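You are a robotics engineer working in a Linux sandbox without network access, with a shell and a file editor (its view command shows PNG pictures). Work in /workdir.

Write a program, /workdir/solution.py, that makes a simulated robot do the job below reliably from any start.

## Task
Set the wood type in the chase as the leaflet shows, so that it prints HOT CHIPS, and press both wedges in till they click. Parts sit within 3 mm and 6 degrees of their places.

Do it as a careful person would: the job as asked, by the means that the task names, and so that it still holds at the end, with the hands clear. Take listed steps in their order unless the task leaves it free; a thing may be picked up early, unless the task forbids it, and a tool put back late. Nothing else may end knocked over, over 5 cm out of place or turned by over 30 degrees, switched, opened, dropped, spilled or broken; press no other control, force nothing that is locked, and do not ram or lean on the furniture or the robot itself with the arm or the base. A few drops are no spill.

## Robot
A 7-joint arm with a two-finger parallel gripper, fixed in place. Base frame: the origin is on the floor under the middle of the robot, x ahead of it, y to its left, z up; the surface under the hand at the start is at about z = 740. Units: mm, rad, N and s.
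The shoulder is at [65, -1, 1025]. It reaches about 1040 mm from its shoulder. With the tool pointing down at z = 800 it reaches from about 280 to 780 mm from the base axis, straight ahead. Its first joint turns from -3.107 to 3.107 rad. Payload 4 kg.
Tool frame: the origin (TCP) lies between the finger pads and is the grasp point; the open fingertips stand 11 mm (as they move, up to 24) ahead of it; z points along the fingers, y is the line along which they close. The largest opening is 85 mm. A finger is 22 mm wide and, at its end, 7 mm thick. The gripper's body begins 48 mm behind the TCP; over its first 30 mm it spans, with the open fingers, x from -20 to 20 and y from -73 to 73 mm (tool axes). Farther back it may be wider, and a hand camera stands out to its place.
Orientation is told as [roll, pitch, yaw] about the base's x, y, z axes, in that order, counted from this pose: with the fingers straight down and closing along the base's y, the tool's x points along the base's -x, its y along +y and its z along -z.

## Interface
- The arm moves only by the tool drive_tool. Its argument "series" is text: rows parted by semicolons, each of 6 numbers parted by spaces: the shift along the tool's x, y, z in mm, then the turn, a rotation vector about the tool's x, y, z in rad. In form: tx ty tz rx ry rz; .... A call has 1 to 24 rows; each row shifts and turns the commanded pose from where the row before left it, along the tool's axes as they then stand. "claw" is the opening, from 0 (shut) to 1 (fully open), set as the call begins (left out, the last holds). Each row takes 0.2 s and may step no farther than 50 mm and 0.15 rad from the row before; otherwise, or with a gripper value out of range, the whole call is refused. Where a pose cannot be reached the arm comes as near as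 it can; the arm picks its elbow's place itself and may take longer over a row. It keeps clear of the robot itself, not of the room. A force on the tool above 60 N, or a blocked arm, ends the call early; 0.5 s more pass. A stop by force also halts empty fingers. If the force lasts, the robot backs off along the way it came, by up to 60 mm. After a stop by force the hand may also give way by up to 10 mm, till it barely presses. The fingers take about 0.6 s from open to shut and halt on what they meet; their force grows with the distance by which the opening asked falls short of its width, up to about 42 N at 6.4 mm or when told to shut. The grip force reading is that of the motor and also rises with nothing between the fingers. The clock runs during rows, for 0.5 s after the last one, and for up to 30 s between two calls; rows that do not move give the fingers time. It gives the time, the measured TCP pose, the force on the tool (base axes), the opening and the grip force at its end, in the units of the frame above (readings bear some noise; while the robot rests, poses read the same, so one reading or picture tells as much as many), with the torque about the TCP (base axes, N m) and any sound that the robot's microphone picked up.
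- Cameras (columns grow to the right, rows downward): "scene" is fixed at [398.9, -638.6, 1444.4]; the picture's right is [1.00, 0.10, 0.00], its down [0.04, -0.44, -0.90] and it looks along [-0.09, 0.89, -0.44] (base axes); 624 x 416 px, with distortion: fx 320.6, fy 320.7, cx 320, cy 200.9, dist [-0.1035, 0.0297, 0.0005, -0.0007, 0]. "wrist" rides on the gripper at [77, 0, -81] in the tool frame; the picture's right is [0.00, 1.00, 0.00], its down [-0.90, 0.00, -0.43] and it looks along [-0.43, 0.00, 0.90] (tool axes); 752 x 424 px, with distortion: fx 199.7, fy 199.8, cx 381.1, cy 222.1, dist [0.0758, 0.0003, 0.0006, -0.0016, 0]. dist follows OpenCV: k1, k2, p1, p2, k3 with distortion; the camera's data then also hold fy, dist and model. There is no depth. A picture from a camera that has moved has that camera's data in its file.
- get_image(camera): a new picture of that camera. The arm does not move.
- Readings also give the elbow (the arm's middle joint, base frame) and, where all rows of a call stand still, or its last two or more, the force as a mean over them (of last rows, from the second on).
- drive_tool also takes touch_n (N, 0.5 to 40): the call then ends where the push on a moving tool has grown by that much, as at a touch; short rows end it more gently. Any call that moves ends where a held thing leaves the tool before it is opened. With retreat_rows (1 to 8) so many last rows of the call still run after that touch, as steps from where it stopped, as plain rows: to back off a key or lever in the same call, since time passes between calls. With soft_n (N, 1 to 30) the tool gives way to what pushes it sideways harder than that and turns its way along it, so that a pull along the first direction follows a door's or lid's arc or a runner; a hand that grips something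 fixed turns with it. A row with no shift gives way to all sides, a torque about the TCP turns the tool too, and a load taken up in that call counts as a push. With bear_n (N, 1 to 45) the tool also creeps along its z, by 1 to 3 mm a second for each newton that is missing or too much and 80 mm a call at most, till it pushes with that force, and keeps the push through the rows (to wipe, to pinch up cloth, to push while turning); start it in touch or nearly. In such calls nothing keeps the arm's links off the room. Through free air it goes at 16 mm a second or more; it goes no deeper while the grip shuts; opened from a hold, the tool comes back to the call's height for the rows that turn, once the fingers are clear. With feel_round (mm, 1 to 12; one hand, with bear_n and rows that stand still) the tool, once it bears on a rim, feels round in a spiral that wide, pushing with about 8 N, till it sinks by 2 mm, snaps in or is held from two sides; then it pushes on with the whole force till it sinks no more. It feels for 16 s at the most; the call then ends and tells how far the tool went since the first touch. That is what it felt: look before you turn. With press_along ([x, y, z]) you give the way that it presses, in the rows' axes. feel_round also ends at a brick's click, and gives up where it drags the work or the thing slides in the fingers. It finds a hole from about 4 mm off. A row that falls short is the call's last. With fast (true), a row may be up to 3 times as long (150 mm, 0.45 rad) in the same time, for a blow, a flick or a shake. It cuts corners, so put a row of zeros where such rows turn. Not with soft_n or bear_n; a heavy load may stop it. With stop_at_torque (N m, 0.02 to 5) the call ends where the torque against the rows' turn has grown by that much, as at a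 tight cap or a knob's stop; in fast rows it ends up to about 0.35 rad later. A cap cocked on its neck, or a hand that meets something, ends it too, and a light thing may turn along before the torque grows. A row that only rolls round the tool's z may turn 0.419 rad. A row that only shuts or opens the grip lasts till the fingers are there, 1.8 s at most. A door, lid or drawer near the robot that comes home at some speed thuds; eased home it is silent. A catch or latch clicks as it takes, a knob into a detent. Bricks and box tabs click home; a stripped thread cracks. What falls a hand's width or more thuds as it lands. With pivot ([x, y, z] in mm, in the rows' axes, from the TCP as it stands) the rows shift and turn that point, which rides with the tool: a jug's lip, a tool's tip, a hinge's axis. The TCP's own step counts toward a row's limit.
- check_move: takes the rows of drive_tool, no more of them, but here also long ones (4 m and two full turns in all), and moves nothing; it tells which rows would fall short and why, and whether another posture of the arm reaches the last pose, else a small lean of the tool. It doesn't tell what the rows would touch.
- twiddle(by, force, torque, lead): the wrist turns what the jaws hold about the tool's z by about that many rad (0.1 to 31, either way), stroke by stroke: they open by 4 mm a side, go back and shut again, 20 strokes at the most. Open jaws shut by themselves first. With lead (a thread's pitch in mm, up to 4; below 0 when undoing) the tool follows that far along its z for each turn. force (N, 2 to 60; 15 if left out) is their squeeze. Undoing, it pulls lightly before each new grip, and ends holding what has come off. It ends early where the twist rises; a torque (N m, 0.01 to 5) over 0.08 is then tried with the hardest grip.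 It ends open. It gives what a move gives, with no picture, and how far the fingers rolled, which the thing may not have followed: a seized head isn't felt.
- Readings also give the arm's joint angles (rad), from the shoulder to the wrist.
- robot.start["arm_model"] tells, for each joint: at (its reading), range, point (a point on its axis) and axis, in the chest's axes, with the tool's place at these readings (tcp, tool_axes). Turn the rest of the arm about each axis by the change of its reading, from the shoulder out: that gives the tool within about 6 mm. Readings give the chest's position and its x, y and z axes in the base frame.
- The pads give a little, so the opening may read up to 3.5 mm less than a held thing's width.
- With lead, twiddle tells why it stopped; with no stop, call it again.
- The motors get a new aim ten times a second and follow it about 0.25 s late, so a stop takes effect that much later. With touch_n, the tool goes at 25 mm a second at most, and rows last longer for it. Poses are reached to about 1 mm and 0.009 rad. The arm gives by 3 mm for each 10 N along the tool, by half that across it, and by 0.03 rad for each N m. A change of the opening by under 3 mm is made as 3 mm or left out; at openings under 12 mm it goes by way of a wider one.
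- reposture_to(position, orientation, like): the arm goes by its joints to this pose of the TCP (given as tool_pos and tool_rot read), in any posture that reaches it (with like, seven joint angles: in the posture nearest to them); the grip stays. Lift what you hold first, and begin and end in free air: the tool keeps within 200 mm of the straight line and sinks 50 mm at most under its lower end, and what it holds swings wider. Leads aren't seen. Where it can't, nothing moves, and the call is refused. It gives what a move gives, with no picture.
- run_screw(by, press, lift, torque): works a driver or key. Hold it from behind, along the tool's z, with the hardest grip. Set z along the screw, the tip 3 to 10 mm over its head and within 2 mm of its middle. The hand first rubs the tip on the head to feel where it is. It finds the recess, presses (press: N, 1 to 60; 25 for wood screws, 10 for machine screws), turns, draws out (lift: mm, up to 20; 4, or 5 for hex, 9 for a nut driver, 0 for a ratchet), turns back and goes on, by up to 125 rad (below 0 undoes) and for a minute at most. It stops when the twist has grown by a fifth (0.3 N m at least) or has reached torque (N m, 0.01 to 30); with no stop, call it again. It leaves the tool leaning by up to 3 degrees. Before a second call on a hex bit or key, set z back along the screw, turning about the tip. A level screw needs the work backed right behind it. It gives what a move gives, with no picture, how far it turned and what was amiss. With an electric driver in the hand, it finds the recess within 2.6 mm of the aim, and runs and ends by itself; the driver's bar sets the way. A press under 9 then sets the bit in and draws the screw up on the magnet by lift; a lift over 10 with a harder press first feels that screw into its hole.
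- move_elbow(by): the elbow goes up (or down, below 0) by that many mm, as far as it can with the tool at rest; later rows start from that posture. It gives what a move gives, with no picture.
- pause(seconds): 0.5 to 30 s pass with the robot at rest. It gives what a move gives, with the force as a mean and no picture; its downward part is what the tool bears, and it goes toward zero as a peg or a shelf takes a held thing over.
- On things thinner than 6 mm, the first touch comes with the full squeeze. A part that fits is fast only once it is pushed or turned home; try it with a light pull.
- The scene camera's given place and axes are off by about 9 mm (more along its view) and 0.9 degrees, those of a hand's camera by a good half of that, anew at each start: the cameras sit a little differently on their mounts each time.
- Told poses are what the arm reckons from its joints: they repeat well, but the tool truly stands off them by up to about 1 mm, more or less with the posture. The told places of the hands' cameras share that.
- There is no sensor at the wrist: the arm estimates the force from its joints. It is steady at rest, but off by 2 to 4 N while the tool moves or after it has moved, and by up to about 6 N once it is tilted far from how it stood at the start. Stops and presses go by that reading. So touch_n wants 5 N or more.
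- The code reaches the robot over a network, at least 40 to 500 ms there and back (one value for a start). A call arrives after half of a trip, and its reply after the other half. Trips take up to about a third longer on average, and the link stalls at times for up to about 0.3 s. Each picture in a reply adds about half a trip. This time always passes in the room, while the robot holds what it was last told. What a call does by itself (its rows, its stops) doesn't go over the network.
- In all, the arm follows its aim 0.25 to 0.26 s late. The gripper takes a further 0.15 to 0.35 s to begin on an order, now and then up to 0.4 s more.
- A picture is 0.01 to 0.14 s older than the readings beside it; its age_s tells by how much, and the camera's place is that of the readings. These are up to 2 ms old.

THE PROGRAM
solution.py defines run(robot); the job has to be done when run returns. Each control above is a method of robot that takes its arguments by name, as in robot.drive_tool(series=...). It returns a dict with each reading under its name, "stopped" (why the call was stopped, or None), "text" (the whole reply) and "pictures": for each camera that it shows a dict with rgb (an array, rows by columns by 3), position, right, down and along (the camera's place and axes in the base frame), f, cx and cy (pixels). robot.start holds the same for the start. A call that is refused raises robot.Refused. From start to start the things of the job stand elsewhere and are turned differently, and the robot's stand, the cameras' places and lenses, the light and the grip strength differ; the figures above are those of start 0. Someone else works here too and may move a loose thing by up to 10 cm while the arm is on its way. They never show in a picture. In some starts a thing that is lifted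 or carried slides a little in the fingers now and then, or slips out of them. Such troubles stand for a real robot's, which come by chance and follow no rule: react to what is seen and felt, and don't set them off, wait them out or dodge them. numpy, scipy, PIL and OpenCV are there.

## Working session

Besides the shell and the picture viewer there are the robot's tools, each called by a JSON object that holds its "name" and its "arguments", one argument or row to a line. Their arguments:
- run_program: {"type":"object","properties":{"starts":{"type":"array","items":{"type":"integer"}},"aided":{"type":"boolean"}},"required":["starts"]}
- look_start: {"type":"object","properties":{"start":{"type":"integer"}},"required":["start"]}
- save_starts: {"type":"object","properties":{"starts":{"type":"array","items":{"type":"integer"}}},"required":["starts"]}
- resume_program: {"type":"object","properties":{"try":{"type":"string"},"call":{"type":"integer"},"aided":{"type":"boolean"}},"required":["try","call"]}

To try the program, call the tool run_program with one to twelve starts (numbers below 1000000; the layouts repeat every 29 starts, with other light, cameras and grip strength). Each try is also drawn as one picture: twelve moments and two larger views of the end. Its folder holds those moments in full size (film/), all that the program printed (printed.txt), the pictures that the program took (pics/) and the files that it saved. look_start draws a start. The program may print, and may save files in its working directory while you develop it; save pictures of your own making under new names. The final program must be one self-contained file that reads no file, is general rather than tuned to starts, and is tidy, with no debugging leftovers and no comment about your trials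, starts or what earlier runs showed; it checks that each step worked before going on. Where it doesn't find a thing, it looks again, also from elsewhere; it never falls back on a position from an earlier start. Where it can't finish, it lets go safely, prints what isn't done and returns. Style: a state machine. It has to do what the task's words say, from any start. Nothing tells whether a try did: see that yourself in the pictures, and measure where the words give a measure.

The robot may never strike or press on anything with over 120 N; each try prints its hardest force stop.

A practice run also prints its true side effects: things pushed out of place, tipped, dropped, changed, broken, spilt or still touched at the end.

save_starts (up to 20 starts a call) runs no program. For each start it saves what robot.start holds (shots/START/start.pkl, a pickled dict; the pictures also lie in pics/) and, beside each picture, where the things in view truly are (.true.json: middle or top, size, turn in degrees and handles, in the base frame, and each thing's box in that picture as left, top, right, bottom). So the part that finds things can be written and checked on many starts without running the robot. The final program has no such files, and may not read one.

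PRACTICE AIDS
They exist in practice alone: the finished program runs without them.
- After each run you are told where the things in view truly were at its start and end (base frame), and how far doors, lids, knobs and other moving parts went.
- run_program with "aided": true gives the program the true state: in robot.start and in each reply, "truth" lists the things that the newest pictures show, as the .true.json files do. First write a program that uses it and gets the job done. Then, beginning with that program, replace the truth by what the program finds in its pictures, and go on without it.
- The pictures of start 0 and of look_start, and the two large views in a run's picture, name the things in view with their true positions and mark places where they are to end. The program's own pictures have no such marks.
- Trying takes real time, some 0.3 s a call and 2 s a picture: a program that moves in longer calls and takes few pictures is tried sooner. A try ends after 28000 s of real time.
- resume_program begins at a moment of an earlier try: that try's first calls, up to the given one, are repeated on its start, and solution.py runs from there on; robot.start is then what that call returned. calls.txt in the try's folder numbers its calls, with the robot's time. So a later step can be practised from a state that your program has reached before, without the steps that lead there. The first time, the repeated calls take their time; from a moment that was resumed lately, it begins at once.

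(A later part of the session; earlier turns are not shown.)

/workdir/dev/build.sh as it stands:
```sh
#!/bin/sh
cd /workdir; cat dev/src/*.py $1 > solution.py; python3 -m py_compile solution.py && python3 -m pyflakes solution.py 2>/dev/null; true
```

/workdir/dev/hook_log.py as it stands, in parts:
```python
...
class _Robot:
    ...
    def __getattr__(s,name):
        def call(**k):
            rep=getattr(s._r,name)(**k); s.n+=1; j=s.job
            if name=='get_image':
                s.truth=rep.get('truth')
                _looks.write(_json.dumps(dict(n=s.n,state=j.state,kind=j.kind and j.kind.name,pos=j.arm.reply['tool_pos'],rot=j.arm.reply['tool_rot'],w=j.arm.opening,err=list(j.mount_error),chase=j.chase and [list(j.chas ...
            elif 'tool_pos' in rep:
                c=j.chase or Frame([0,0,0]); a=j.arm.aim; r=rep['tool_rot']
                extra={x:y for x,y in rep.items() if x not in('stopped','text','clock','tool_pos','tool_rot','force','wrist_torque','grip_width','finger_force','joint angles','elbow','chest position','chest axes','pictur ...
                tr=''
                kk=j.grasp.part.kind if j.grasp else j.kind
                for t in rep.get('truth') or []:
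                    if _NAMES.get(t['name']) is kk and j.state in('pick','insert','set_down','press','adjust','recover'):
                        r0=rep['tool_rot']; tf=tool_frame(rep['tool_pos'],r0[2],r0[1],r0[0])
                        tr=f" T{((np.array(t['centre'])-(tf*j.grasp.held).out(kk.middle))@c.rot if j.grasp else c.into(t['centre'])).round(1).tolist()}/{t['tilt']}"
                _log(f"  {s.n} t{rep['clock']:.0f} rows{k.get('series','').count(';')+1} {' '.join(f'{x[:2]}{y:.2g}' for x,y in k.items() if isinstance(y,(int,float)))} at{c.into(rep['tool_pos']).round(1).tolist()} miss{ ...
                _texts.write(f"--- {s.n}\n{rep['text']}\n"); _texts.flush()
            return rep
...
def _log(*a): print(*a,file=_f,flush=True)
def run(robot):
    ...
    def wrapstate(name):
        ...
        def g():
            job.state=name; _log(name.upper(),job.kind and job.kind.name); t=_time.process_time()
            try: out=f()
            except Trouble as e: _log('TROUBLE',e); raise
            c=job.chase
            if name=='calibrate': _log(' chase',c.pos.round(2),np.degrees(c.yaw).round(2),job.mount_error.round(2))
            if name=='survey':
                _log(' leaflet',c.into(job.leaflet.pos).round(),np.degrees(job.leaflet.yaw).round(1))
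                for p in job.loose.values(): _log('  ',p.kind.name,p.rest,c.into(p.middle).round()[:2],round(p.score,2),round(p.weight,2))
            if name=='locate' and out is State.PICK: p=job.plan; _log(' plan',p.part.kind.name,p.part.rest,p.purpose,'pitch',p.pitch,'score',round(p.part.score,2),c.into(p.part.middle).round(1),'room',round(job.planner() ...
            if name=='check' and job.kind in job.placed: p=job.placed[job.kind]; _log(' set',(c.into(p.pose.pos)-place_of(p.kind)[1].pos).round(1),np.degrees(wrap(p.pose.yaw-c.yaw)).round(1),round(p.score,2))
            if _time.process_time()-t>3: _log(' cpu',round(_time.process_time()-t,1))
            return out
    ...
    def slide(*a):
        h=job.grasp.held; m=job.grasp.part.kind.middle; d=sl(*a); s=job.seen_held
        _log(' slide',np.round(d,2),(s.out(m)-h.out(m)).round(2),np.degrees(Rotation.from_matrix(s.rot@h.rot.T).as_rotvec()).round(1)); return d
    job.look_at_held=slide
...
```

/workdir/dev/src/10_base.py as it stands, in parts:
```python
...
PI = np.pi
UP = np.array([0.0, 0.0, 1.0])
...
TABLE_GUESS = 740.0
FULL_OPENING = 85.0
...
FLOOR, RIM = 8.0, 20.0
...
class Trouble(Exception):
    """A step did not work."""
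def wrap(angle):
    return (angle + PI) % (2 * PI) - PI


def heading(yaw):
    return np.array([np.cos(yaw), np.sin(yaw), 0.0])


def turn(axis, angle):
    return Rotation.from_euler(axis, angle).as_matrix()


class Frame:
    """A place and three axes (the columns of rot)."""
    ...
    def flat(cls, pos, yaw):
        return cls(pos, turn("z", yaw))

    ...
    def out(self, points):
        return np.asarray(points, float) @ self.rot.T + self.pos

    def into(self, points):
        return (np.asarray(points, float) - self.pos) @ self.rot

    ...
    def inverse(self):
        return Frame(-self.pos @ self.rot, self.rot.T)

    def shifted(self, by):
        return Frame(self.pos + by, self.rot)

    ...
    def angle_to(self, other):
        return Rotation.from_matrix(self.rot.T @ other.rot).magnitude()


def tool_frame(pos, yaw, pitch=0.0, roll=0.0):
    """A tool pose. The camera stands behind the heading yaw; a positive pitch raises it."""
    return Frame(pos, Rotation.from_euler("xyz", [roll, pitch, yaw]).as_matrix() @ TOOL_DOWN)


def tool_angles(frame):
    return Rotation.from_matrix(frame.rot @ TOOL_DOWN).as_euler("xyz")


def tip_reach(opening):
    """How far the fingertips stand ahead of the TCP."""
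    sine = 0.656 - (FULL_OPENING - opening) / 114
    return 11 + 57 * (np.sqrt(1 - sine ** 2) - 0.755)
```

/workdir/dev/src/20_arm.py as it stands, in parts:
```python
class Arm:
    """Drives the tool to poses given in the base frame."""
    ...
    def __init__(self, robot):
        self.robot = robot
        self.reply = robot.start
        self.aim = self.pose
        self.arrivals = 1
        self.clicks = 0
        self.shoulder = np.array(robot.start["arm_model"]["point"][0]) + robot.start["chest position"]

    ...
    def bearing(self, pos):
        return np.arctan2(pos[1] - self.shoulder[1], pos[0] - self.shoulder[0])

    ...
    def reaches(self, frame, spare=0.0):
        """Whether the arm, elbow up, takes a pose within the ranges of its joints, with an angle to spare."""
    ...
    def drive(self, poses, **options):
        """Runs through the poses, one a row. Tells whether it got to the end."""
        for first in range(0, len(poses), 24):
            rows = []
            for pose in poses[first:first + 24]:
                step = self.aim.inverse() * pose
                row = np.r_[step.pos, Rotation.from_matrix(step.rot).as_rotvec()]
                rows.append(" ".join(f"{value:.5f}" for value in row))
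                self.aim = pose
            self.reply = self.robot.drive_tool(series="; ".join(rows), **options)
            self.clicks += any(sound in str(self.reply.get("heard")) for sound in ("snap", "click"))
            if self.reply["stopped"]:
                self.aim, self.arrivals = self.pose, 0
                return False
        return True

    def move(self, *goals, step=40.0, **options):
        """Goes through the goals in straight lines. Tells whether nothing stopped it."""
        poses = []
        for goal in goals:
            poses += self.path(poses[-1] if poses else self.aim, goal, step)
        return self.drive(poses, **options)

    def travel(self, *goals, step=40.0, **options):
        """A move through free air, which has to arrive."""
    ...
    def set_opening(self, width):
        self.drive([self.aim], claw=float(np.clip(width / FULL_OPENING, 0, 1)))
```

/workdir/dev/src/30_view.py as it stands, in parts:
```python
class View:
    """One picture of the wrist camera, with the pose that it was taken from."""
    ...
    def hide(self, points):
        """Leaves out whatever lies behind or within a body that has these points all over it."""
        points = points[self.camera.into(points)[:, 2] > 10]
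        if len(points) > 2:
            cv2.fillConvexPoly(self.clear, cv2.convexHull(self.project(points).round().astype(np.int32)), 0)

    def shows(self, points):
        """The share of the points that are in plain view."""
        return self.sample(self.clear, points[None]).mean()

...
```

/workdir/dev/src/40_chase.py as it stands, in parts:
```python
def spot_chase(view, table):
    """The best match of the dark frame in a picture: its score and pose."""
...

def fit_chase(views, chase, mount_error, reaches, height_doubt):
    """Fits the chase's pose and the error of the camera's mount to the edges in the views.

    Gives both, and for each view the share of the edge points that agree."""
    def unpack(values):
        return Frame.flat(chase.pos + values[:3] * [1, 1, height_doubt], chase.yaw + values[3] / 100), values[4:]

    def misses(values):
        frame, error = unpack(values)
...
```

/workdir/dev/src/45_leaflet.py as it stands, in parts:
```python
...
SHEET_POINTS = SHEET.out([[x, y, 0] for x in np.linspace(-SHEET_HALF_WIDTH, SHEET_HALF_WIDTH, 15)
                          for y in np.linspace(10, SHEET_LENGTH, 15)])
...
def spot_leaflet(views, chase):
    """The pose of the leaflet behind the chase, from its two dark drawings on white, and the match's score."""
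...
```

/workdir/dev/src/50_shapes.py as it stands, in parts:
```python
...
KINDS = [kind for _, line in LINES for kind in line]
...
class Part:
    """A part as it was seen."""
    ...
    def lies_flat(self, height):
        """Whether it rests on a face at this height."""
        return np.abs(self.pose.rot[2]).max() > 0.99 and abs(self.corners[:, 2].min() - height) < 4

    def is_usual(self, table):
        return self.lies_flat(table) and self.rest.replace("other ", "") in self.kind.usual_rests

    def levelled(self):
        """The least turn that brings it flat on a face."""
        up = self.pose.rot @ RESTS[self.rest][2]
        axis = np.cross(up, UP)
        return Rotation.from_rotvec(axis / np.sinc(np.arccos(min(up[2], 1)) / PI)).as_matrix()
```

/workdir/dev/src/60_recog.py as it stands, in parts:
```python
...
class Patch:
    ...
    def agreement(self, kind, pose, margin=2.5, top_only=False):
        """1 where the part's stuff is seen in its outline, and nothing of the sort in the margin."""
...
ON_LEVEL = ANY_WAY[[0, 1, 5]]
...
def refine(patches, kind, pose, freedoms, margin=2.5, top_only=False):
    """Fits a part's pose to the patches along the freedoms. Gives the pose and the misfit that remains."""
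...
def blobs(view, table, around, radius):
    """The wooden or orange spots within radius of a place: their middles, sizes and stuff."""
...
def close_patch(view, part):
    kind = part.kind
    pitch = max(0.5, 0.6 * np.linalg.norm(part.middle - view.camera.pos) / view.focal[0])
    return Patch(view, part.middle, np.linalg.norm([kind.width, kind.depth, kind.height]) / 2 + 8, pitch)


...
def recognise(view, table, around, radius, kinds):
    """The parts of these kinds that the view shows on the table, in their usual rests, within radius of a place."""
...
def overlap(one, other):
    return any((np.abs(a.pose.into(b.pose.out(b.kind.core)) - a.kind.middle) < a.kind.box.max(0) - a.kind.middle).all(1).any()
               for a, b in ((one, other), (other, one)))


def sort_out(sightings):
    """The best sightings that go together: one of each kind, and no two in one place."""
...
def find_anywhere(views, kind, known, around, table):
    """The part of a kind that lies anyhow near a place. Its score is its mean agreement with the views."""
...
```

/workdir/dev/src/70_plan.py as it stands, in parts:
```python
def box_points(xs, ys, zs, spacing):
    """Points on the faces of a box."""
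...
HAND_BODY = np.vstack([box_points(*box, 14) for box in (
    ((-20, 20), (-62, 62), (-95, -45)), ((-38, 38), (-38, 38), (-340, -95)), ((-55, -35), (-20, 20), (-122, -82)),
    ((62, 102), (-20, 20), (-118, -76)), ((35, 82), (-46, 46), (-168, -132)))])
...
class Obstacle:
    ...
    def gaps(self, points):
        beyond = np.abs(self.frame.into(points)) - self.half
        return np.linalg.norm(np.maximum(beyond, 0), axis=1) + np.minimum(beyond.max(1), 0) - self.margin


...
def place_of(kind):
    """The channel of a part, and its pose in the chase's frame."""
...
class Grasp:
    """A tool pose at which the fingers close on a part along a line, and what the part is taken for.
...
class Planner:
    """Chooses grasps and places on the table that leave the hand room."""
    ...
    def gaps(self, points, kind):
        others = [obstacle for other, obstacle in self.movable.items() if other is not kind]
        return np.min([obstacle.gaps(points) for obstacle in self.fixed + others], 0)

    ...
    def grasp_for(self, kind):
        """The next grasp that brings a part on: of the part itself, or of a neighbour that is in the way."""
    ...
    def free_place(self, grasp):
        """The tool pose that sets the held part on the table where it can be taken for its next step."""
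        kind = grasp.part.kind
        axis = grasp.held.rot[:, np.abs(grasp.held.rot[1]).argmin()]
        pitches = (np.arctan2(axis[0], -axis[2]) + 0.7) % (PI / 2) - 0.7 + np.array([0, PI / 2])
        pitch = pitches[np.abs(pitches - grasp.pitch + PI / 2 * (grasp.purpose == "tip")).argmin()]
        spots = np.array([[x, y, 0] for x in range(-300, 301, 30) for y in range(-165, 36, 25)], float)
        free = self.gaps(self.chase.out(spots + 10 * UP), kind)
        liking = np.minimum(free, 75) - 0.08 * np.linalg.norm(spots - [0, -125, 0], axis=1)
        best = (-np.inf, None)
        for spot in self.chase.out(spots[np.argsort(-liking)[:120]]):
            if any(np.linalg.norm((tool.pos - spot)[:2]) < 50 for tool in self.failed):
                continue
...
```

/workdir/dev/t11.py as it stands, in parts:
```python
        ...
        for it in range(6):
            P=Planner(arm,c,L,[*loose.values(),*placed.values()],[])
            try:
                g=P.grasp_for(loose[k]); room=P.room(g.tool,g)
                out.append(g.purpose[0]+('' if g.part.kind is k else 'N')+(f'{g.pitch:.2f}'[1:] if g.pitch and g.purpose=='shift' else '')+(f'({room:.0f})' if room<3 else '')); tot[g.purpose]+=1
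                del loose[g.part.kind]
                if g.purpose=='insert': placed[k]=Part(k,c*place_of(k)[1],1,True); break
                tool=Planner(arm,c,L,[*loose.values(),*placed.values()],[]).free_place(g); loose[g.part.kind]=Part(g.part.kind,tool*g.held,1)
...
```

```bash
cd /workdir/dev; python3 - <<'E'
p='src/70_plan.py'; s=open(p).read()
s=s.replace("+ 0.7) % (PI / 2) - 0.7 +","+ 0.75) % (PI / 2) - 0.75 +")
open(p,'w').write(s)
p='src/20_arm.py'; s=open(p).read()
i=s.index("            rows = []"); j=s.index("            self.clicks")
s=s[:i]+'''            chain = [self.aim] + poses[first:first + 24]
            steps = [before.inverse() * after for before, after in zip(chain, chain[1:])]
            rows = [" ".join(f"{value:.5f}" for value in (*step.pos, *Rotation.from_matrix(step.rot).as_rotvec()))
                    for step in steps]
            self.reply = self.robot.drive_tool(series="; ".join(rows), **options)
            self.aim = chain[-1]
'''+s[j:]
open(p,'w').write(s)
E
cat > src/90_main.py <<'E'


class State(Enum):
    FIND_CHASE = auto()
    CALIBRATE = auto()
    SURVEY = auto()
    CHOOSE = auto()
    LOCATE = auto()
    SEARCH = auto()
    PICK = auto()
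    SET_DOWN = auto()
    INSERT = auto()
    CHECK = auto()
    ADJUST = auto()
    PRESS = auto()
    REVIEW = auto()
    RECOVER = auto()
    GIVE_UP = auto()
    LEAVE = auto()
    DONE = auto()


class Typesetter:
    """The state machine. Each state is a method of its name, which gives the next state."""

    CARRY_HEIGHT = 50.0
    MOST_VISITS = {State.FIND_CHASE: 3, State.SURVEY: 3, State.PRESS: 3, State.ADJUST: 5, State.RECOVER: 10}

    def __init__(self, robot):
        self.robot = robot
        self.arm = Arm(robot)
        self.mount_error = np.zeros(6)
        self.chase = self.leaflet = None
        self.sightings = []    # what the pictures showed of loose parts
        self.loose = {}        # the best of these, by kind
        self.placed = {}       # the parts in the chase, by kind
        self.done = set()      # the kinds that were seen in their places
        self.clicked = set()   # the wedges that were heard to click
        self.failed = []       # tool poses at which the hand met something
        self.suspects = []     # places with something that may be a tumbled part
        self.kind = None       # the kind that the current step of the leaflet sets
        self.plan = None       # the grasp to make next
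        self.grasp = None      # the grasp by which a part is held
        self.sought = None     # a kind to search for, and a place to begin
        self.found = None      # the part that the latest search found
        self.reviewed = True   # whether the chase was looked over since it last changed
        self.upset = False     # whether something has gone wrong since then
        self.visits = Counter()

    def run(self):
        state = State.FIND_CHASE
        while state is not State.DONE:
            self.visits[state, self.kind] += 1
            if self.visits[state, self.kind] > self.MOST_VISITS.get(state, 25):
                state = State.GIVE_UP
            try:
                state = getattr(self, state.name.lower())()
            except (Trouble, self.robot.Refused) as trouble:
                print(f"{state.name}: {trouble}")
                state = {State.GIVE_UP: State.LEAVE, State.LEAVE: State.DONE}.get(state, State.RECOVER)
        left = [kind.name for kind in KINDS if not self.is_finished(kind)]
        print("Not done: " + ", ".join(left) if left else "The type is set and both wedges have clicked.")

    # Seeing

    @property
    def table(self):
        return self.chase.pos[2]

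    def is_finished(self, kind):
        return kind in self.done and (kind in self.clicked or not kind.is_wedge)

    def look(self):
        picture = self.robot.get_image(camera="wrist")["pictures"]["wrist"]
        return View(picture, self.arm.pose, self.arm.opening, self.mount_error)

    def remember(self, sightings):
        self.sightings, self.loose = sightings, sort_out(sightings)

    def forget(self, part):
        """Drops the sightings of a part's kind, and those at its place."""
        self.remember([other for other in self.sightings if other.kind is not part.kind and not overlap(part, other)])

    def observe(self, view, around, radius):
        """The loose parts that a view shows around a place. The nearer and the less hidden, the more weight they get."""
        view.hide(self.leaflet.out(SHEET_POINTS))
        aside = [*self.placed.values(), *(part for part in self.loose.values() if not part.is_usual(self.table))]
        for part in aside:
            view.hide(part.corners)
        kinds = [kind for kind in KINDS if all(part.kind is not kind for part in aside)]
        found = [part for part in recognise(view, self.table, around, radius, kinds) if part.score > 0.42]
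        for part in found:
            part.weight = (part.score * (1 + view.shows(part.pose.out(part.kind.core))) / 2
                           - np.linalg.norm(part.middle - view.camera.pos) / 1000)
        return found

    def look_at_held(self):
        """Takes the held part's place in the hand anew from a picture, as it may have slid."""
        self.check_hold()
        view, kind = self.look(), self.grasp.part.kind
        expected = Part(kind, view.tool * self.grasp.held, 1.0)
        across = view.tool.rot[:, 1]
        freedoms = np.array([[*np.cross(across, UP), 0, 0, 0], [0, 0, 0, *across]])
        seen = Part(kind, refine([close_patch(view, expected)], kind, expected.pose, freedoms)[0], 1.0)
        self.seen_held = view.tool.inverse() * seen.pose
        if np.linalg.norm(seen.middle - expected.middle) > 6 or seen.pose.angle_to(expected.pose) * kind.width > 5:
            raise Trouble(f"the {kind.name} has slid in the fingers")
        self.grasp.held = view.tool.inverse() * expected.pose.shifted(seen.middle - expected.middle)

    def look_in_chase(self, view, kind):
        """Fits a set part to a view. Gives how far it is from its place, or None if it isn't seen in its channel."""
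        last = self.placed[kind].pose
        start = Part(kind, Frame.flat([*last.pos[:2], self.table + FLOOR], last.yaw), 1.0)
        patch = close_patch(view, start)
        pose, _ = refine([patch], kind, start.pose, ON_LEVEL, margin=1.0, top_only=True)
        part = Part(kind, pose, patch.agreement(kind, pose, -1.0, top_only=True))
        along, across, _ = self.chase.into(pose.pos) - place_of(kind)[1].pos
        turned = (pose.yaw - self.chase.yaw + 1) % (PI if kind.symmetric else 2 * PI) - 1
        if part.score < 0.2 or abs(across) > 2.2 or abs(turned) > 0.09:
            return None
        self.placed[kind] = part
        return abs(along)

    # Moving

    def at_chase(self, x, y, z, yaw=0.0, pitch=0.0):
        return tool_frame(self.chase.out([x, y, z]), self.chase.yaw + yaw, pitch)

    def over_place(self, kind, height):
        """The tool pose over a part's place, heading along the channel the way that is nearer."""
        x, y, _ = place_of(kind)[1].pos
        return self.at_chase(x, y, height, PI * np.round(wrap(tool_angles(self.arm.aim)[2] - self.chase.yaw) / PI))

    def planner(self):
        return Planner(self.arm, self.chase, self.leaflet, self.loose, self.placed, self.failed)

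    def raised(self, tool):
        """The pose over a tool pose at which the hand, and what it holds, pass over the parts."""
        points = np.vstack([box_points((-11, 11), (-45, 45), (0, 24), 100), HAND_BODY])
        if self.grasp:
            points = np.vstack([points, self.grasp.held.out(self.grasp.part.kind.box)])
        tops = [part.corners[:, 2].max() + 8 for part in self.loose.values()]
        return tool.shifted(UP * max(max(tops + [self.table + self.CARRY_HEIGHT]) - tool.out(points)[:, 2].min(), 0))

    def go_to(self, goal, **options):
        """Goes up, across and down to a pose, turning only well in front of the leaflet."""
        arm = self.arm
        start, end = self.raised(arm.aim), self.raised(goal)
        if np.linalg.norm(goal.pos - arm.aim.pos) < 15 and goal.angle_to(arm.aim) < 0.2:
            return arm.travel(goal, **options)
        if start.pos[2] > arm.aim.pos[2] + 3:
            arm.travel(start, step=25)
        route = [end]
        if start.angle_to(end) > 0.2 or np.linalg.norm(start.pos - end.pos) > 60:
            gates = [pose.shifted(self.leaflet.rot[:, 1] * min(-85 - self.leaflet.into(pose.pos)[1], 0)) for pose in (start, end)]
            if max(pose.rot[2, 2] for pose in gates) > -0.97 and start.angle_to(end) > 0.2:
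                height = max(start.pos[2], end.pos[2], self.table + 105)
                gates = [gate.shifted(UP * (height - gate.pos[2])) for gate in gates]
                middle = self.chase.into((gates[0].pos + gates[1].pos) / 2)
                hub = self.chase.out([np.clip(middle[0], -150, 150), np.clip(middle[1], -100, -40), middle[2]])
                gates[1:1] = [tool_frame(hub, tool_angles(gate)[2]) for gate in gates]
            route = gates + route
        arm.travel(*route, **options)
        if end.pos[2] > goal.pos[2] + 0.1:
            arm.travel(goal, step=20)

    def check_hold(self):
        if abs(self.arm.opening - self.grasp.width) > (3 if self.grasp.part.is_usual(self.table) else 7):
            raise Trouble(f"the {self.grasp.part.kind.name} is not in the grip as it should be")

    def release(self, opening):
        self.arm.set_opening(opening)
        self.grasp = None
        self.arm.travel(self.arm.aim.shifted(UP * Grasp.HOVER), step=15)

    def in_channel(self, x, y, z, tilt=0.0):
        """The tool pose that puts the held part's near bottom edge at a place, y counted from the near wall."""
        kind = self.grasp.part.kind
        edge = Frame([x, place_of(kind)[0][0] + y, z], turn("x", tilt))
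        return self.chase * edge * Frame([0, kind.depth / 2, 0]) * self.grasp.held.inverse()

    def face_up_the_chase(self):
        """A part that looks the same both ways is taken to stand the way that saves turning."""
        grasp = self.grasp
        if grasp.part.kind.symmetric and abs(wrap(tool_angles(self.in_channel(0, 0, 0))[2] - grasp.yaw)) > PI / 2:
            grasp.held = grasp.held * Frame.flat([0, 0, 0], PI)

    def leave_in_chase(self):
        kind = self.grasp.part.kind
        self.check_hold()
        self.placed[kind] = Part(kind, self.arm.pose * self.grasp.held, 1.0)
        self.reviewed = False
        self.release(self.grasp.width + 5)

    # The states

    def find_chase(self):
        arm = self.arm
        first = arm.bearing(arm.pose.pos)
        for swing in (None, 0, 0.6, -0.6, 1.2, -1.2)[self.visits[State.FIND_CHASE, None] - 1:]:
            if swing is not None:
                place = arm.shoulder * [1, 1, 0] + 430 * heading(first + swing) + (TABLE_GUESS + 320) * UP
                arm.travel(tool_frame(place, first + swing - 1.2), claw=1.0)
            score, self.chase = spot_chase(self.look(), TABLE_GUESS)
            if score > 0.55:
                return State.CALIBRATE
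        raise Trouble("the chase is not in sight")

    def calibrate(self):
        """Views the chase from all sides, which fixes its place and the camera's place on the hand."""
        views, self.mount_error = [], np.zeros(6)
        self.arm.travel(self.at_chase(0, -30, 300, 0.5), claw=1.0)
        for stand in ((0, -20, 200, 0.5), (0, 0, 100, 0.9), (0, 0, 100, 0), (-60, -10, 95, 0), (50, 0, 110, 0, 0.4),
                      (0, 0, 100, -PI / 2), (-90, -30, 150, -PI / 2), (90, -30, 150, -PI / 2),
                      (0, 0, 100, -PI), (60, -10, 95, -PI), (30, 0, 130, -PI, -0.35)):
            self.arm.travel(self.at_chase(*stand))
            views.append(self.look())
            if len(views) == 1:
                self.chase = spot_chase(views[0], TABLE_GUESS)[1]
            if len(views) in (1, 3, 6, 11):
                self.chase, self.mount_error, shares = fit_chase(views, self.chase, self.mount_error, (8, 5, 3, 2))
                if np.median(shares) < 0.5:
                    raise Trouble("the chase's edges don't match")
        return State.SURVEY

    def survey(self):
        """Looks over the whole work area for the leaflet and the loose parts."""
        stands = [(x, -80, 190, -PI / 2, 0) for x in (-270, -90, 90, 270)]
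        stands += [(x, 20, 190, -PI / 2, 0.5) for x in (270, 90, -90, -270)]
        middles = self.chase.out([[x, 110 if pitch else -90, 0] for x, _, _, _, pitch in stands])
        views = []
        for stand in stands:
            (self.go_to if self.leaflet else self.arm.travel)(self.at_chase(*stand), claw=1.0)
            views.append(self.look())
        if not self.leaflet:
            leaflet, score = spot_leaflet(views[5:7], self.chase)
            self.leaflet_score = score
            self.leaflet = leaflet
        self.remember([])
        self.remember([part for view, middle in zip(views, middles) for part in self.observe(view, middle, 180)])
        self.suspects = [self.chase.pos]
        for view, middle in zip(views, middles):
            for part in self.loose.values():
                view.hide(part.corners)
            self.suspects += [place for place, _, _ in blobs(view, self.table, middle, 180)
                              if all(np.linalg.norm(place - other) > 60 for other in self.suspects)]
        return State.CHOOSE

    def choose(self):
        """Takes up the leaflet's next step. The chase is looked over before a wedge, after a mishap and at the end."""
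        kind = next((kind for kind in KINDS if not self.is_finished(kind)), None)
        if not self.reviewed and (self.upset or kind is None or kind.is_wedge and kind not in self.placed):
            return State.REVIEW
        if kind is None:
            return State.LEAVE
        self.kind = kind
        if kind not in self.placed:
            return State.LOCATE
        return State.PRESS if kind in self.done else State.CHECK

    def locate(self):
        """Plans a grasp and looks from just above it, till the plan fits what the look shows."""
        fresh = []
        for _ in range(6):
            if self.kind not in self.loose:
                if not self.suspects:
                    return State.SURVEY
                self.sought = (self.kind, self.suspects.pop())
                return State.SEARCH
            self.plan = self.planner().grasp_for(self.kind)
            part, above = self.plan.part, self.plan.above
            if part is not self.found and not part.is_usual(self.table):
                break
            if (part in fresh and part.score > 0.55
                    and np.linalg.norm(above.pos - self.arm.aim.pos) < 12 and above.angle_to(self.arm.aim) < 0.2):
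                return State.PICK
            self.go_to(above, claw=min(self.plan.opening + 12, FULL_OPENING) / FULL_OPENING)
            if not part.is_usual(self.table):
                return State.PICK
            view = self.look()
            fresh = self.observe(view, part.middle, 105)
            self.remember(fresh + [old for old in self.sightings if np.linalg.norm(old.middle - part.middle) > 90
                                   or old is not part and view.shows(old.pose.out(old.kind.core)) < 0.8])
            if part.kind not in self.loose:
                break
        self.sought = (part.kind, part.middle)
        return State.SEARCH

    def search(self):
        """Looks from three sides for a part that may have been moved, or have tumbled or landed on something."""
        kind, place = self.sought
        self.remember([part for part in self.sightings if part.kind is not kind])
        planner, inward, views = self.planner(), self.arm.bearing(place) + PI, []
        for yaw in inward + np.array([2.0, 0.0, -2.0]):
            stands = [tool_frame([*place[:2], self.table + 125] - 30 * heading(yaw) + back * heading(inward), yaw)
                      for back in range(0, 201, 40)]
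            for stand in stands:
                if self.arm.reaches(stand, 0.05) and planner.gaps(stand.out(HAND_BODY), kind).min() > 10:
                    self.go_to(stand, claw=1.0)
                    views.append(self.look())
                    views[-1].hide(self.leaflet.out(SHEET_POINTS))
                    break
        known = [*self.placed.values(), *self.loose.values()]
        part = find_anywhere(views, kind, known, place, self.table) if len(views) > 1 else None
        if part and part.score > 0.45:
            if part.lies_flat(self.table):
                level = Part(kind, Frame(part.pose.pos, part.levelled() @ part.pose.rot), part.score)
                shift = (part.middle - level.middle) * [1, 1, 0] + UP * (self.table - level.corners[:, 2].min())
                part = Part(kind, level.pose.shifted(shift), part.score)
            part.weight = 2.0
            self.found = part
            self.remember(self.sightings + [part])
        return State.CHOOSE

    def pick(self):
        arm, grasp = self.arm, self.plan
        self.found = None
        arm.travel(grasp.tool.shifted(UP * 30), claw=grasp.opening / FULL_OPENING, step=6)
        if not arm.move(grasp.tool, step=5, touch_n=10):
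            self.failed.append(grasp.tool)
            raise Trouble(f"the fingers met something on their way to the {grasp.part.kind.name}")
        arm.set_opening(0)
        across = arm.pose.rot[:, 1]
        grasp.held = arm.pose.inverse() * grasp.part.pose.shifted(across * (across @ (arm.pose.pos - grasp.part.middle)))
        self.grasp = grasp
        try:
            self.check_hold()
        except Trouble:
            self.release(grasp.opening)
            raise
        self.forget(grasp.part)
        self.placed.pop(grasp.part.kind, None)
        return {"insert": State.INSERT, "adjust": State.ADJUST}.get(grasp.purpose, State.SET_DOWN)

    def set_down(self):
        """Sets the held part on a free place, tipped by a quarter turn if it was taken for that."""
        arm, grasp = self.arm, self.grasp
        tool = self.planner().free_place(grasp)
        self.go_to(tool.shifted(UP * 40))
        arm.move(tool.shifted(UP * 6), step=5, touch_n=8) and arm.move(tool.shifted(-UP * 4), step=1.2, touch_n=6)
        if arm.opening < 8:
            raise Trouble(f"the {grasp.part.kind.name} has slipped out")
        if arm.pose.pos[2] > tool.pos[2] + 12:
            self.failed.append(tool)
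            raise Trouble("the place on the table isn't free")
        part = Part(grasp.part.kind, tool * grasp.held, 1.0)
        self.release(grasp.opening)
        self.remember(self.sightings + [part])
        if grasp.part.is_usual(self.table) and not self.upset:
            return State.LOCATE
        self.sought = (part.kind, part.middle)
        return State.SEARCH

    def insert(self):
        """Enters a block with its near edge first, rights it at the wall and slides it to its place.

        A wedge finds its way by its taper."""
        arm, kind, at = self.arm, self.kind, self.in_channel
        x = place_of(kind)[1].pos[0]
        self.face_up_the_chase()
        if kind.is_wedge:
            self.go_to(at(x, 0.5, RIM + 18))
            self.look_at_held()
            clicks = arm.clicks
            arm.move(at(x, 0.5, FLOOR - 1), step=3, touch_n=12)
            if arm.clicks > clicks:
                self.clicked.add(kind)
        else:
            tilt, entry = 6.0 / kind.depth, x + 5
            self.go_to(at(entry, 2.7, RIM + 16, tilt))
            self.look_at_held()
            if not arm.move(at(entry, 2.7, RIM - 3.2, tilt), step=4, touch_n=10):
                raise Trouble(f"the {kind.name} met something on its way into the channel")
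            arm.drive([at(entry, y, RIM - 3.2, tilt * share) for y, share in ((0, 1), (0, 0.7), (-0.2, 0.3), (-0.3, 0))])
            self.check_hold()
            arm.move(at(entry, 0.5, FLOOR + 1.8), step=2.5, touch_n=15)
        self.check_hold()
        if self.chase.into((arm.pose * self.grasp.held).pos)[2] > FLOOR + 6:
            raise Trouble(f"the {kind.name} does not go down into the channel")
        if not kind.is_wedge:
            arm.move(at(x, 0.5, FLOOR + 1.2), step=2, touch_n=10)
        self.leave_in_chase()
        return State.CHECK

    def check(self):
        """Looks closely whether the current part sits in its place."""
        kind = self.kind
        stand = self.over_place(kind, 90)
        if np.linalg.norm(stand.pos - self.arm.aim.pos) > 15:
            self.go_to(stand, claw=(kind.depth + 5) / FULL_OPENING)
        off = self.look_in_chase(self.look(), kind)
        if off is None:
            self.sought, self.upset = (kind, self.placed.pop(kind).middle), True
            return State.SEARCH
        if off > (2.5 if kind.is_wedge or self.visits[State.ADJUST, kind] > 1 else 1.4) and kind not in self.clicked:
            self.plan = Grasp(self.placed[kind], "adjust", stand.rot[:, 1], 0.0, Grasp.CHASE_DEPTH)
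            self.plan.opening = kind.depth + 6
            return State.PICK
        self.done.add(kind)
        return State.CHOOSE

    def adjust(self):
        """Slides the held part along its channel to its place."""
        x = place_of(self.kind)[1].pos[0]
        self.face_up_the_chase()
        now = self.chase.into((self.arm.aim * self.grasp.held).pos)[0]
        self.arm.move(self.in_channel(now, 0.5, FLOOR + 3), self.in_channel(x, 0.5, FLOOR + 3),
                      self.in_channel(x, 0.5, FLOOR + 1), step=1.5, touch_n=12)
        self.leave_in_chase()
        return State.CHECK

    def press(self):
        """Presses the wedge with the shut fingertips, each time harder, till it clicks."""
        arm, kind = self.arm, self.kind
        top = FLOOR + kind.height + tip_reach(0)
        self.go_to(self.over_place(kind, top + 28), claw=0.0)
        clicks = arm.clicks
        arm.move(self.over_place(kind, top + 5), step=5, touch_n=10)
        for beyond in (14, 22, 30):
            if arm.clicks == clicks:
                arm.move(self.over_place(kind, top - beyond), step=2, touch_n=35)
        if arm.clicks > clicks:
            self.clicked.add(kind)
        self.reviewed = False
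        arm.travel(self.over_place(kind, top + 30), step=10)
        if kind not in self.clicked:
            self.done.discard(kind)
            raise Trouble(f"the {kind.name} has not clicked")
        return State.CHOOSE

    def review(self):
        """Looks over all the set parts. Those that seem out of place are checked again."""
        if self.placed:
            self.go_to(self.at_chase(0, -45, 125, -PI / 2), claw=1.0)
            view = self.look()
            for kind in list(self.placed):
                off = self.look_in_chase(view, kind)
                if off is None or off > 2:
                    self.done.discard(kind)
        self.reviewed, self.upset = True, False
        return State.CHOOSE

    def recover(self):
        """Lifts the hand clear. A part that is still held is set down, and one that has slipped out is searched for."""
        arm, grasp = self.arm, self.grasp
        if not self.leaflet:
            arm.travel(arm.aim.shifted(UP * max(TABLE_GUESS + 300 - arm.aim.pos[2], 0)))
            return State.FIND_CHASE
        self.reviewed, self.upset = False, True
        if grasp and arm.opening < 8:
            self.grasp, self.sought = None, (grasp.part.kind, arm.pose.out(UP * 20))
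        arm.travel(self.raised(arm.aim), step=15)
        if self.grasp:
            grasp.purpose = "shift"
            return State.SET_DOWN
        return State.SEARCH if grasp else State.CHOOSE

    def give_up(self):
        """Lowers what is held till it rests on something, and lets go."""
        arm = self.arm
        if self.grasp:
            arm.move(arm.aim.shifted(UP * (self.table - arm.aim.pos[2])), step=3, touch_n=8)
            self.release(self.grasp.opening)
        return State.LEAVE

    def leave(self):
        if self.leaflet:
            self.go_to(self.at_chase(0, -60, 200, -PI / 2), claw=1.0)
        return State.DONE


def run(robot):
    Typesetter(robot).run()
E
python3 - <<'E'
p='/workdir/dev/src/40_chase.py'; s=open(p).read()
s=s.replace("reaches, height_doubt)","reaches)").replace("values[:3] * [1, 1, height_doubt]","values[:3]")
open(p,'w').write(s)
p='/workdir/dev/hook_log.py'; s=open(p).read()
s=s.replace("np.degrees(job.leaflet.yaw).round(1))","np.degrees(job.leaflet.yaw).round(1),round(job.leaflet_score,2),'suspects',[c.into(x).round()[:2].tolist() for x in job.suspects[1:]])")
s=s.replace("""            if _time.process_time()-t>3""","""            if name=='search': p=job.found; _log(' found',p and (p.kind.name,p.rest,c.into(p.middle).round(1),round(p.score,2),np.degrees(np.arccos(min(1,abs(p.pose.rot[2]).max()))).round()))
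            if name=='review': _log(' review',[(round(float(c.into(p.pose.pos)[0]-place_of(k)[1].pos[0]),1),round(float(p.score),2)) for k,p in job.placed.items()],[k.name for k in job.placed if k not in job.done])
            if _time.process_time()-t>3""")
s=s.replace("""d=sl(*a); s=job.seen_held
        _log(' slide',np.round(d,2),(s.out(m)-h.out(m)).round(2),np.degrees(Rotation.from_matrix(s.rot@h.rot.T).as_rotvec()).round(1)); return d""","""job.seen_held=h
        try: sl(*a)
        finally: s=job.seen_held; _log(' slide',(s.out(m)-h.out(m)).round(1)[0],np.degrees(Rotation.from_matrix(s.rot@h.rot.T).as_rotvec()).round(1)[1])""")
s=s.replace("'adjust','recover')","'adjust','recover','search')")
open(p,'w').write(s)
p='/workdir/dev/t11.py'; s=open(p).read()
s=s.replace("[*loose.values(),*placed.values()],[]","loose,placed,[]").replace("grasp_for(loose[k])","grasp_for(k)").replace(",1,True)",",1)")
open(p,'w').write(s)
E
python3 t11.py | tail -8; ./build.sh dev/hook_log.py
```

```text
22 [390. 516.] i|i|i|i|sti|i|i|i|i|i|t(2)i| 0.4
23 [397. 380.] i|i|i|i|ti|i|i|i|i|i|ti| 0.3
24 [325. 454.] i|i|i|i|ti|i|i|i|i|i|sti| 0.6
25 [491. 418.] i|s.15i|s0.15i|i|sti|i|i|s.15i|s0.15i|i|ti| 0.6
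26 [390. 447.] i|i|i|i|sti|i|i|i|i|i|ti| 0.4
27 [473. 450.] i|i|s0.15i|i|t(2)i|i|s0.15i|i|i|i|ti| 0.6
28 [365. 488.] i|i|i|s.15i|s.30ti|i|i|i|i|i|sti| 0.7
Counter({'insert': 308, 'shift': 62, 'tip': 56})
```

{"name": "run_program", "arguments": {
  "starts": [14,12,10,25],
  "aided": true
}}

```text
start 14: the program ran to its end; ended at 426 s after 265 calls; force stops 0; side effects: none; picture: runs/010_start14/film.png
truly, at the start (base frame, mm): chip picture block middle [64.0, 457.0, 752.0], turned 145.0 degrees; small letter t block middle [247.0, 342.0, 752.0], turned -132.0 degrees; small letter o block middle [198.0, 658.0, 752.0], turned 93.0 degrees; small letter h block middle [305.0, 300.0, 752.0], turned 109.0 degrees; large letter s block middle [156.0, 477.0, 752.0], turned -178.0 degrees; large letter p block middle [111.0, 605.0, 752.0], turned 155.0 degrees; large letter i block middle [462.0, 322.0, 752.0], turned 1.0 degrees; large letter h block middle [301.0, 615.0, 752.0], turned 97.0 degrees; large letter c block middle [272.0, 225.0, 752.0], turned 101.0 degrees; short wedge middle [234.0, 584.0, 748.0], turned 24.0 degrees; long wedge middle [495.0, 236.0, 748.0], turned 121.0 degrees; proof card middle [673.0, 398.0, 741.0], turned -52.0 degrees
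truly, at the end (base frame, mm): chip picture block middle [313.0, 509.0, 760.0], turned -45.0 degrees; small letter t block middle [347.0, 475.0, 760.0], turned -45.0 degrees; small letter o block middle [364.0, 457.0, 760.0], turned 135.0 degrees; small letter h block middle [384.0, 438.0, 760.0], turned 135.0 degrees; large letter s block middle [262.0, 486.0, 760.0], turned 135.0 degrees; large letter p block middle [283.0, 464.0, 760.0], turned -45.0 degrees; large letter i block middle [301.0, 447.0, 760.0], turned -45.0 degrees; large letter h block middle [320.0, 428.0, 760.0], turned 135.0 degrees; large letter c block middle [346.0, 403.0, 760.0], turned -45.0 degrees; short wedge middle [400.0, 422.0, 765.0], turned -45.0 degrees; long wedge middle [363.0, 385.0, 765.0], turned -45.0 degrees; title type leaflet middle [502.0, 637.0, 873.0], turned -41.0 degrees; proof card middle [673.0, 398.0, 741.0], turned -52.0 degrees; tube lid middle [-25.0, 668.0, 748.0], turned -45.0 degrees; tube lid middle [37.0, 730.0, 748.0], turned -45.0 degrees
PICK: the small T is not in the grip as it should be
The type is set and both wedges have clicked.

start 12: the program ran to its end; ended at 877 s after 424 calls; force stops 0; side effects: none; picture: runs/010_start12/film.png
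truly, at the start (base frame, mm): chip picture block middle [271.0, 413.0, 752.0], turned 79.0 degrees; small letter t block middle [422.0, 379.0, 752.0], turned 21.0 degrees; small letter o block middle [245.0, 613.0, 752.0], turned -176.0 degrees; small letter h block middle [461.0, 284.0, 752.0], turned -174.0 degrees; large letter s block middle [345.0, 344.0, 752.0], turned -141.0 degrees; large letter p block middle [372.0, 631.0, 752.0], turned 129.0 degrees; large letter i block middle [709.0, 362.0, 752.0], turned 154.0 degrees; large letter h block middle [383.0, 807.0, 752.0], turned 116.0 degrees; large letter c block middle [622.0, 344.0, 752.0], turned -121.0 degrees; short wedge middle [510.0, 538.0, 748.0], turned 105.0 degrees; long wedge middle [140.0, 536.0, 748.0], turned -84.0 degrees
truly, at the end (base frame, mm): chip picture block middle [420.0, 544.0, 760.0], turned -45.0 degrees; small letter t block middle [453.0, 510.0, 760.0], turned -45.0 degrees; small letter o block middle [471.0, 492.0, 760.0], turned 135.0 degrees; small letter h block middle [490.0, 473.0, 760.0], turned 135.0 degrees; large letter s block middle [368.0, 521.0, 760.0], turned 135.0 degrees; large letter p block middle [389.0, 500.0, 760.0], turned -45.0 degrees; large letter i block middle [407.0, 483.0, 760.0], turned 135.0 degrees; large letter h block middle [426.0, 463.0, 760.0], turned -45.0 degrees; large letter c block middle [451.0, 438.0, 760.0], turned -45.0 degrees; short wedge middle [506.0, 457.0, 765.0], turned 134.0 degrees; long wedge middle [469.0, 421.0, 765.0], turned 135.0 degrees; title type leaflet middle [606.0, 655.0, 873.0], turned -47.0 degrees; tube lid middle [81.0, 704.0, 748.0], turned -45.0 degrees; tube lid middle [143.0, 766.0,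 748.0], turned -45.0 degrees
SET_DOWN: the arm was stopped on its way (stopped in row 13: the held thing left the tool; the commanded pose is now the measured one)
INSERT: the arm was stopped on its way (stopped in row 3: the held thing left the tool; the commanded pose is now the measured one)
SET_DOWN: the large H has slipped out
SET_DOWN: the arm was stopped on its way (stopped in row 20: the held thing left the tool; the commanded pose is now the measured one)
SET_DOWN: the long wedge has slipped out
The type is set and both wedges have clicked.

start 10: the program ran to its end; ended at 617 s after 341 calls; force stops 0; side effects: none; picture: runs/010_start10/film.png
truly, at the start (base frame, mm): chip picture block middle [242.0, 407.0, 752.0], turned 164.0 degrees; small letter t block middle [502.0, 273.0, 752.0], turned -38.0 degrees; small letter o block middle [241.0, 836.0, 752.0], turned 90.0 degrees; small letter h block middle [254.0, 653.0, 752.0], turned 50.0 degrees; large letter s block middle [215.0, 512.0, 752.0], turned 67.0 degrees; large letter p block middle [143.0, 451.0, 752.0], turned 162.0 degrees; large letter i block middle [339.0, 292.0, 752.0], turned 167.0 degrees; large letter h block middle [475.0, 509.0, 752.0], turned -133.0 degrees; large letter c block middle [640.0, 364.0, 752.0], turned -139.0 degrees; short wedge middle [96.0, 519.0, 748.0], turned 19.0 degrees; long wedge middle [138.0, 603.0, 748.0], turned -58.0 degrees; tube lid middle [-52.0, 641.0, 748.0], turned -45.0 degrees; tube lid middle [11.0, 704.0, 748.0], turned -45.0 degrees
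truly, at the end (base frame, mm): chip picture block middle [349.0, 544.0, 760.0], turned -45.0 degrees; small letter t block middle [383.0, 510.0, 760.0], turned -45.0 degrees; small letter o block middle [400.0, 492.0, 760.0], turned -45.0 degrees; small letter h block middle [420.0, 473.0, 760.0], turned 135.0 degrees; large letter s block middle [298.0, 522.0, 760.0], turned 135.0 degrees; large letter p block middle [320.0, 500.0, 760.0], turned -45.0 degrees; large letter i block middle [337.0, 482.0, 760.0], turned 135.0 degrees; large letter h block middle [357.0, 463.0, 760.0], turned -45.0 degrees; large letter c block middle [381.0, 438.0, 760.0], turned -45.0 degrees; short wedge middle [435.0, 457.0, 765.0], turned -45.0 degrees; long wedge middle [398.0, 420.0, 765.0], turned -45.0 degrees; title type leaflet middle [530.0, 672.0, 873.0], turned -46.0 degrees; proof card middle [709.0, 433.0, 741.0], turned -52.0 degrees; tube lid middle [11.0, 704.0, 748.0], turned -45.0 degrees; tube lid middle [73.0, 766.0, 748.0], turned -45.0 degrees
INSERT: the short wedge does not go down into the channel
SET_DOWN: the arm was stopped on its way (stopped in row 8: the held thing left the tool; the commanded pose is now the measured one)
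The type is set and both wedges have clicked.

start 25: the program ran to its end; ended at 687 s after 373 calls; force stops 0; side effects: none; picture: runs/010_start25/film.png
truly, at the start (base frame, mm): chip picture block middle [338.0, 481.0, 752.0], turned -124.0 degrees; small letter t block middle [621.0, 464.0, 752.0], turned -59.0 degrees; small letter o block middle [571.0, 517.0, 752.0], turned -1.0 degrees; small letter h block middle [220.0, 461.0, 752.0], turned 36.0 degrees; large letter s block middle [633.0, 273.0, 752.0], turned 91.0 degrees; large letter p block middle [395.0, 384.0, 752.0], turned -147.0 degrees; large letter i block middle [735.0, 339.0, 752.0], turned 128.0 degrees; large letter h block middle [442.0, 613.0, 752.0], turned -12.0 degrees; large letter c block middle [481.0, 168.0, 752.0], turned -151.0 degrees; short wedge middle [349.0, 353.0, 748.0], turned 45.0 degrees; long wedge middle [401.0, 283.0, 748.0], turned -93.0 degrees; tube lid middle [90.0, 571.0, 748.0], turned -45.0 degrees; tube lid middle [152.0, 633.0, 748.0], turned -45.0 degrees; tube lid middle [214.0, 695.0, 748.0], turned -45.0 degrees; fake chip stack middle [33.0, 627.0, 758.0], turned -45.0 degrees; fake chip stack middle [95.0, 689.0, 758.0], turned -45.0 degrees
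truly, at the end (base frame, mm): chip picture block middle [490.0, 473.0, 760.0], turned -45.0 degrees; small letter t block middle [523.0, 440.0, 760.0], turned -45.0 degrees; small letter o block middle [542.0, 421.0, 760.0], turned 135.0 degrees; small letter h block middle [561.0, 402.0, 760.0], turned -45.0 degrees; large letter s block middle [439.0, 450.0, 760.0], turned 135.0 degrees; large letter p block middle [460.0, 429.0, 760.0], turned -45.0 degrees; large letter i block middle [478.0, 411.0, 760.0], turned 135.0 degrees; large letter h block middle [497.0, 392.0, 760.0], turned -45.0 degrees; large letter c block middle [522.0, 367.0, 760.0], turned -45.0 degrees; short wedge middle [577.0, 386.0, 765.0], turned -45.0 degrees; long wedge middle [540.0, 350.0, 765.0], turned -45.0 degrees; title type leaflet middle [617.0, 676.0, 873.0], turned -41.0 degrees; proof card middle [850.0, 362.0, 741.0], turned -52.0 degrees; tube lid middle [152.0, 633.0, 748.0], turned -45.0 degrees; tube lid middle [214.0, 695.0, 748.0], turned -45.0 degrees
INSERT: the arm was stopped on its way (stopped in row 2: the held thing left the tool; the commanded pose is now the measured one)
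RECOVER: the arm was stopped on its way (stopped in row 1: the held thing left the tool; the commanded pose is now the measured one)
The type is set and both wedges have clicked.
```

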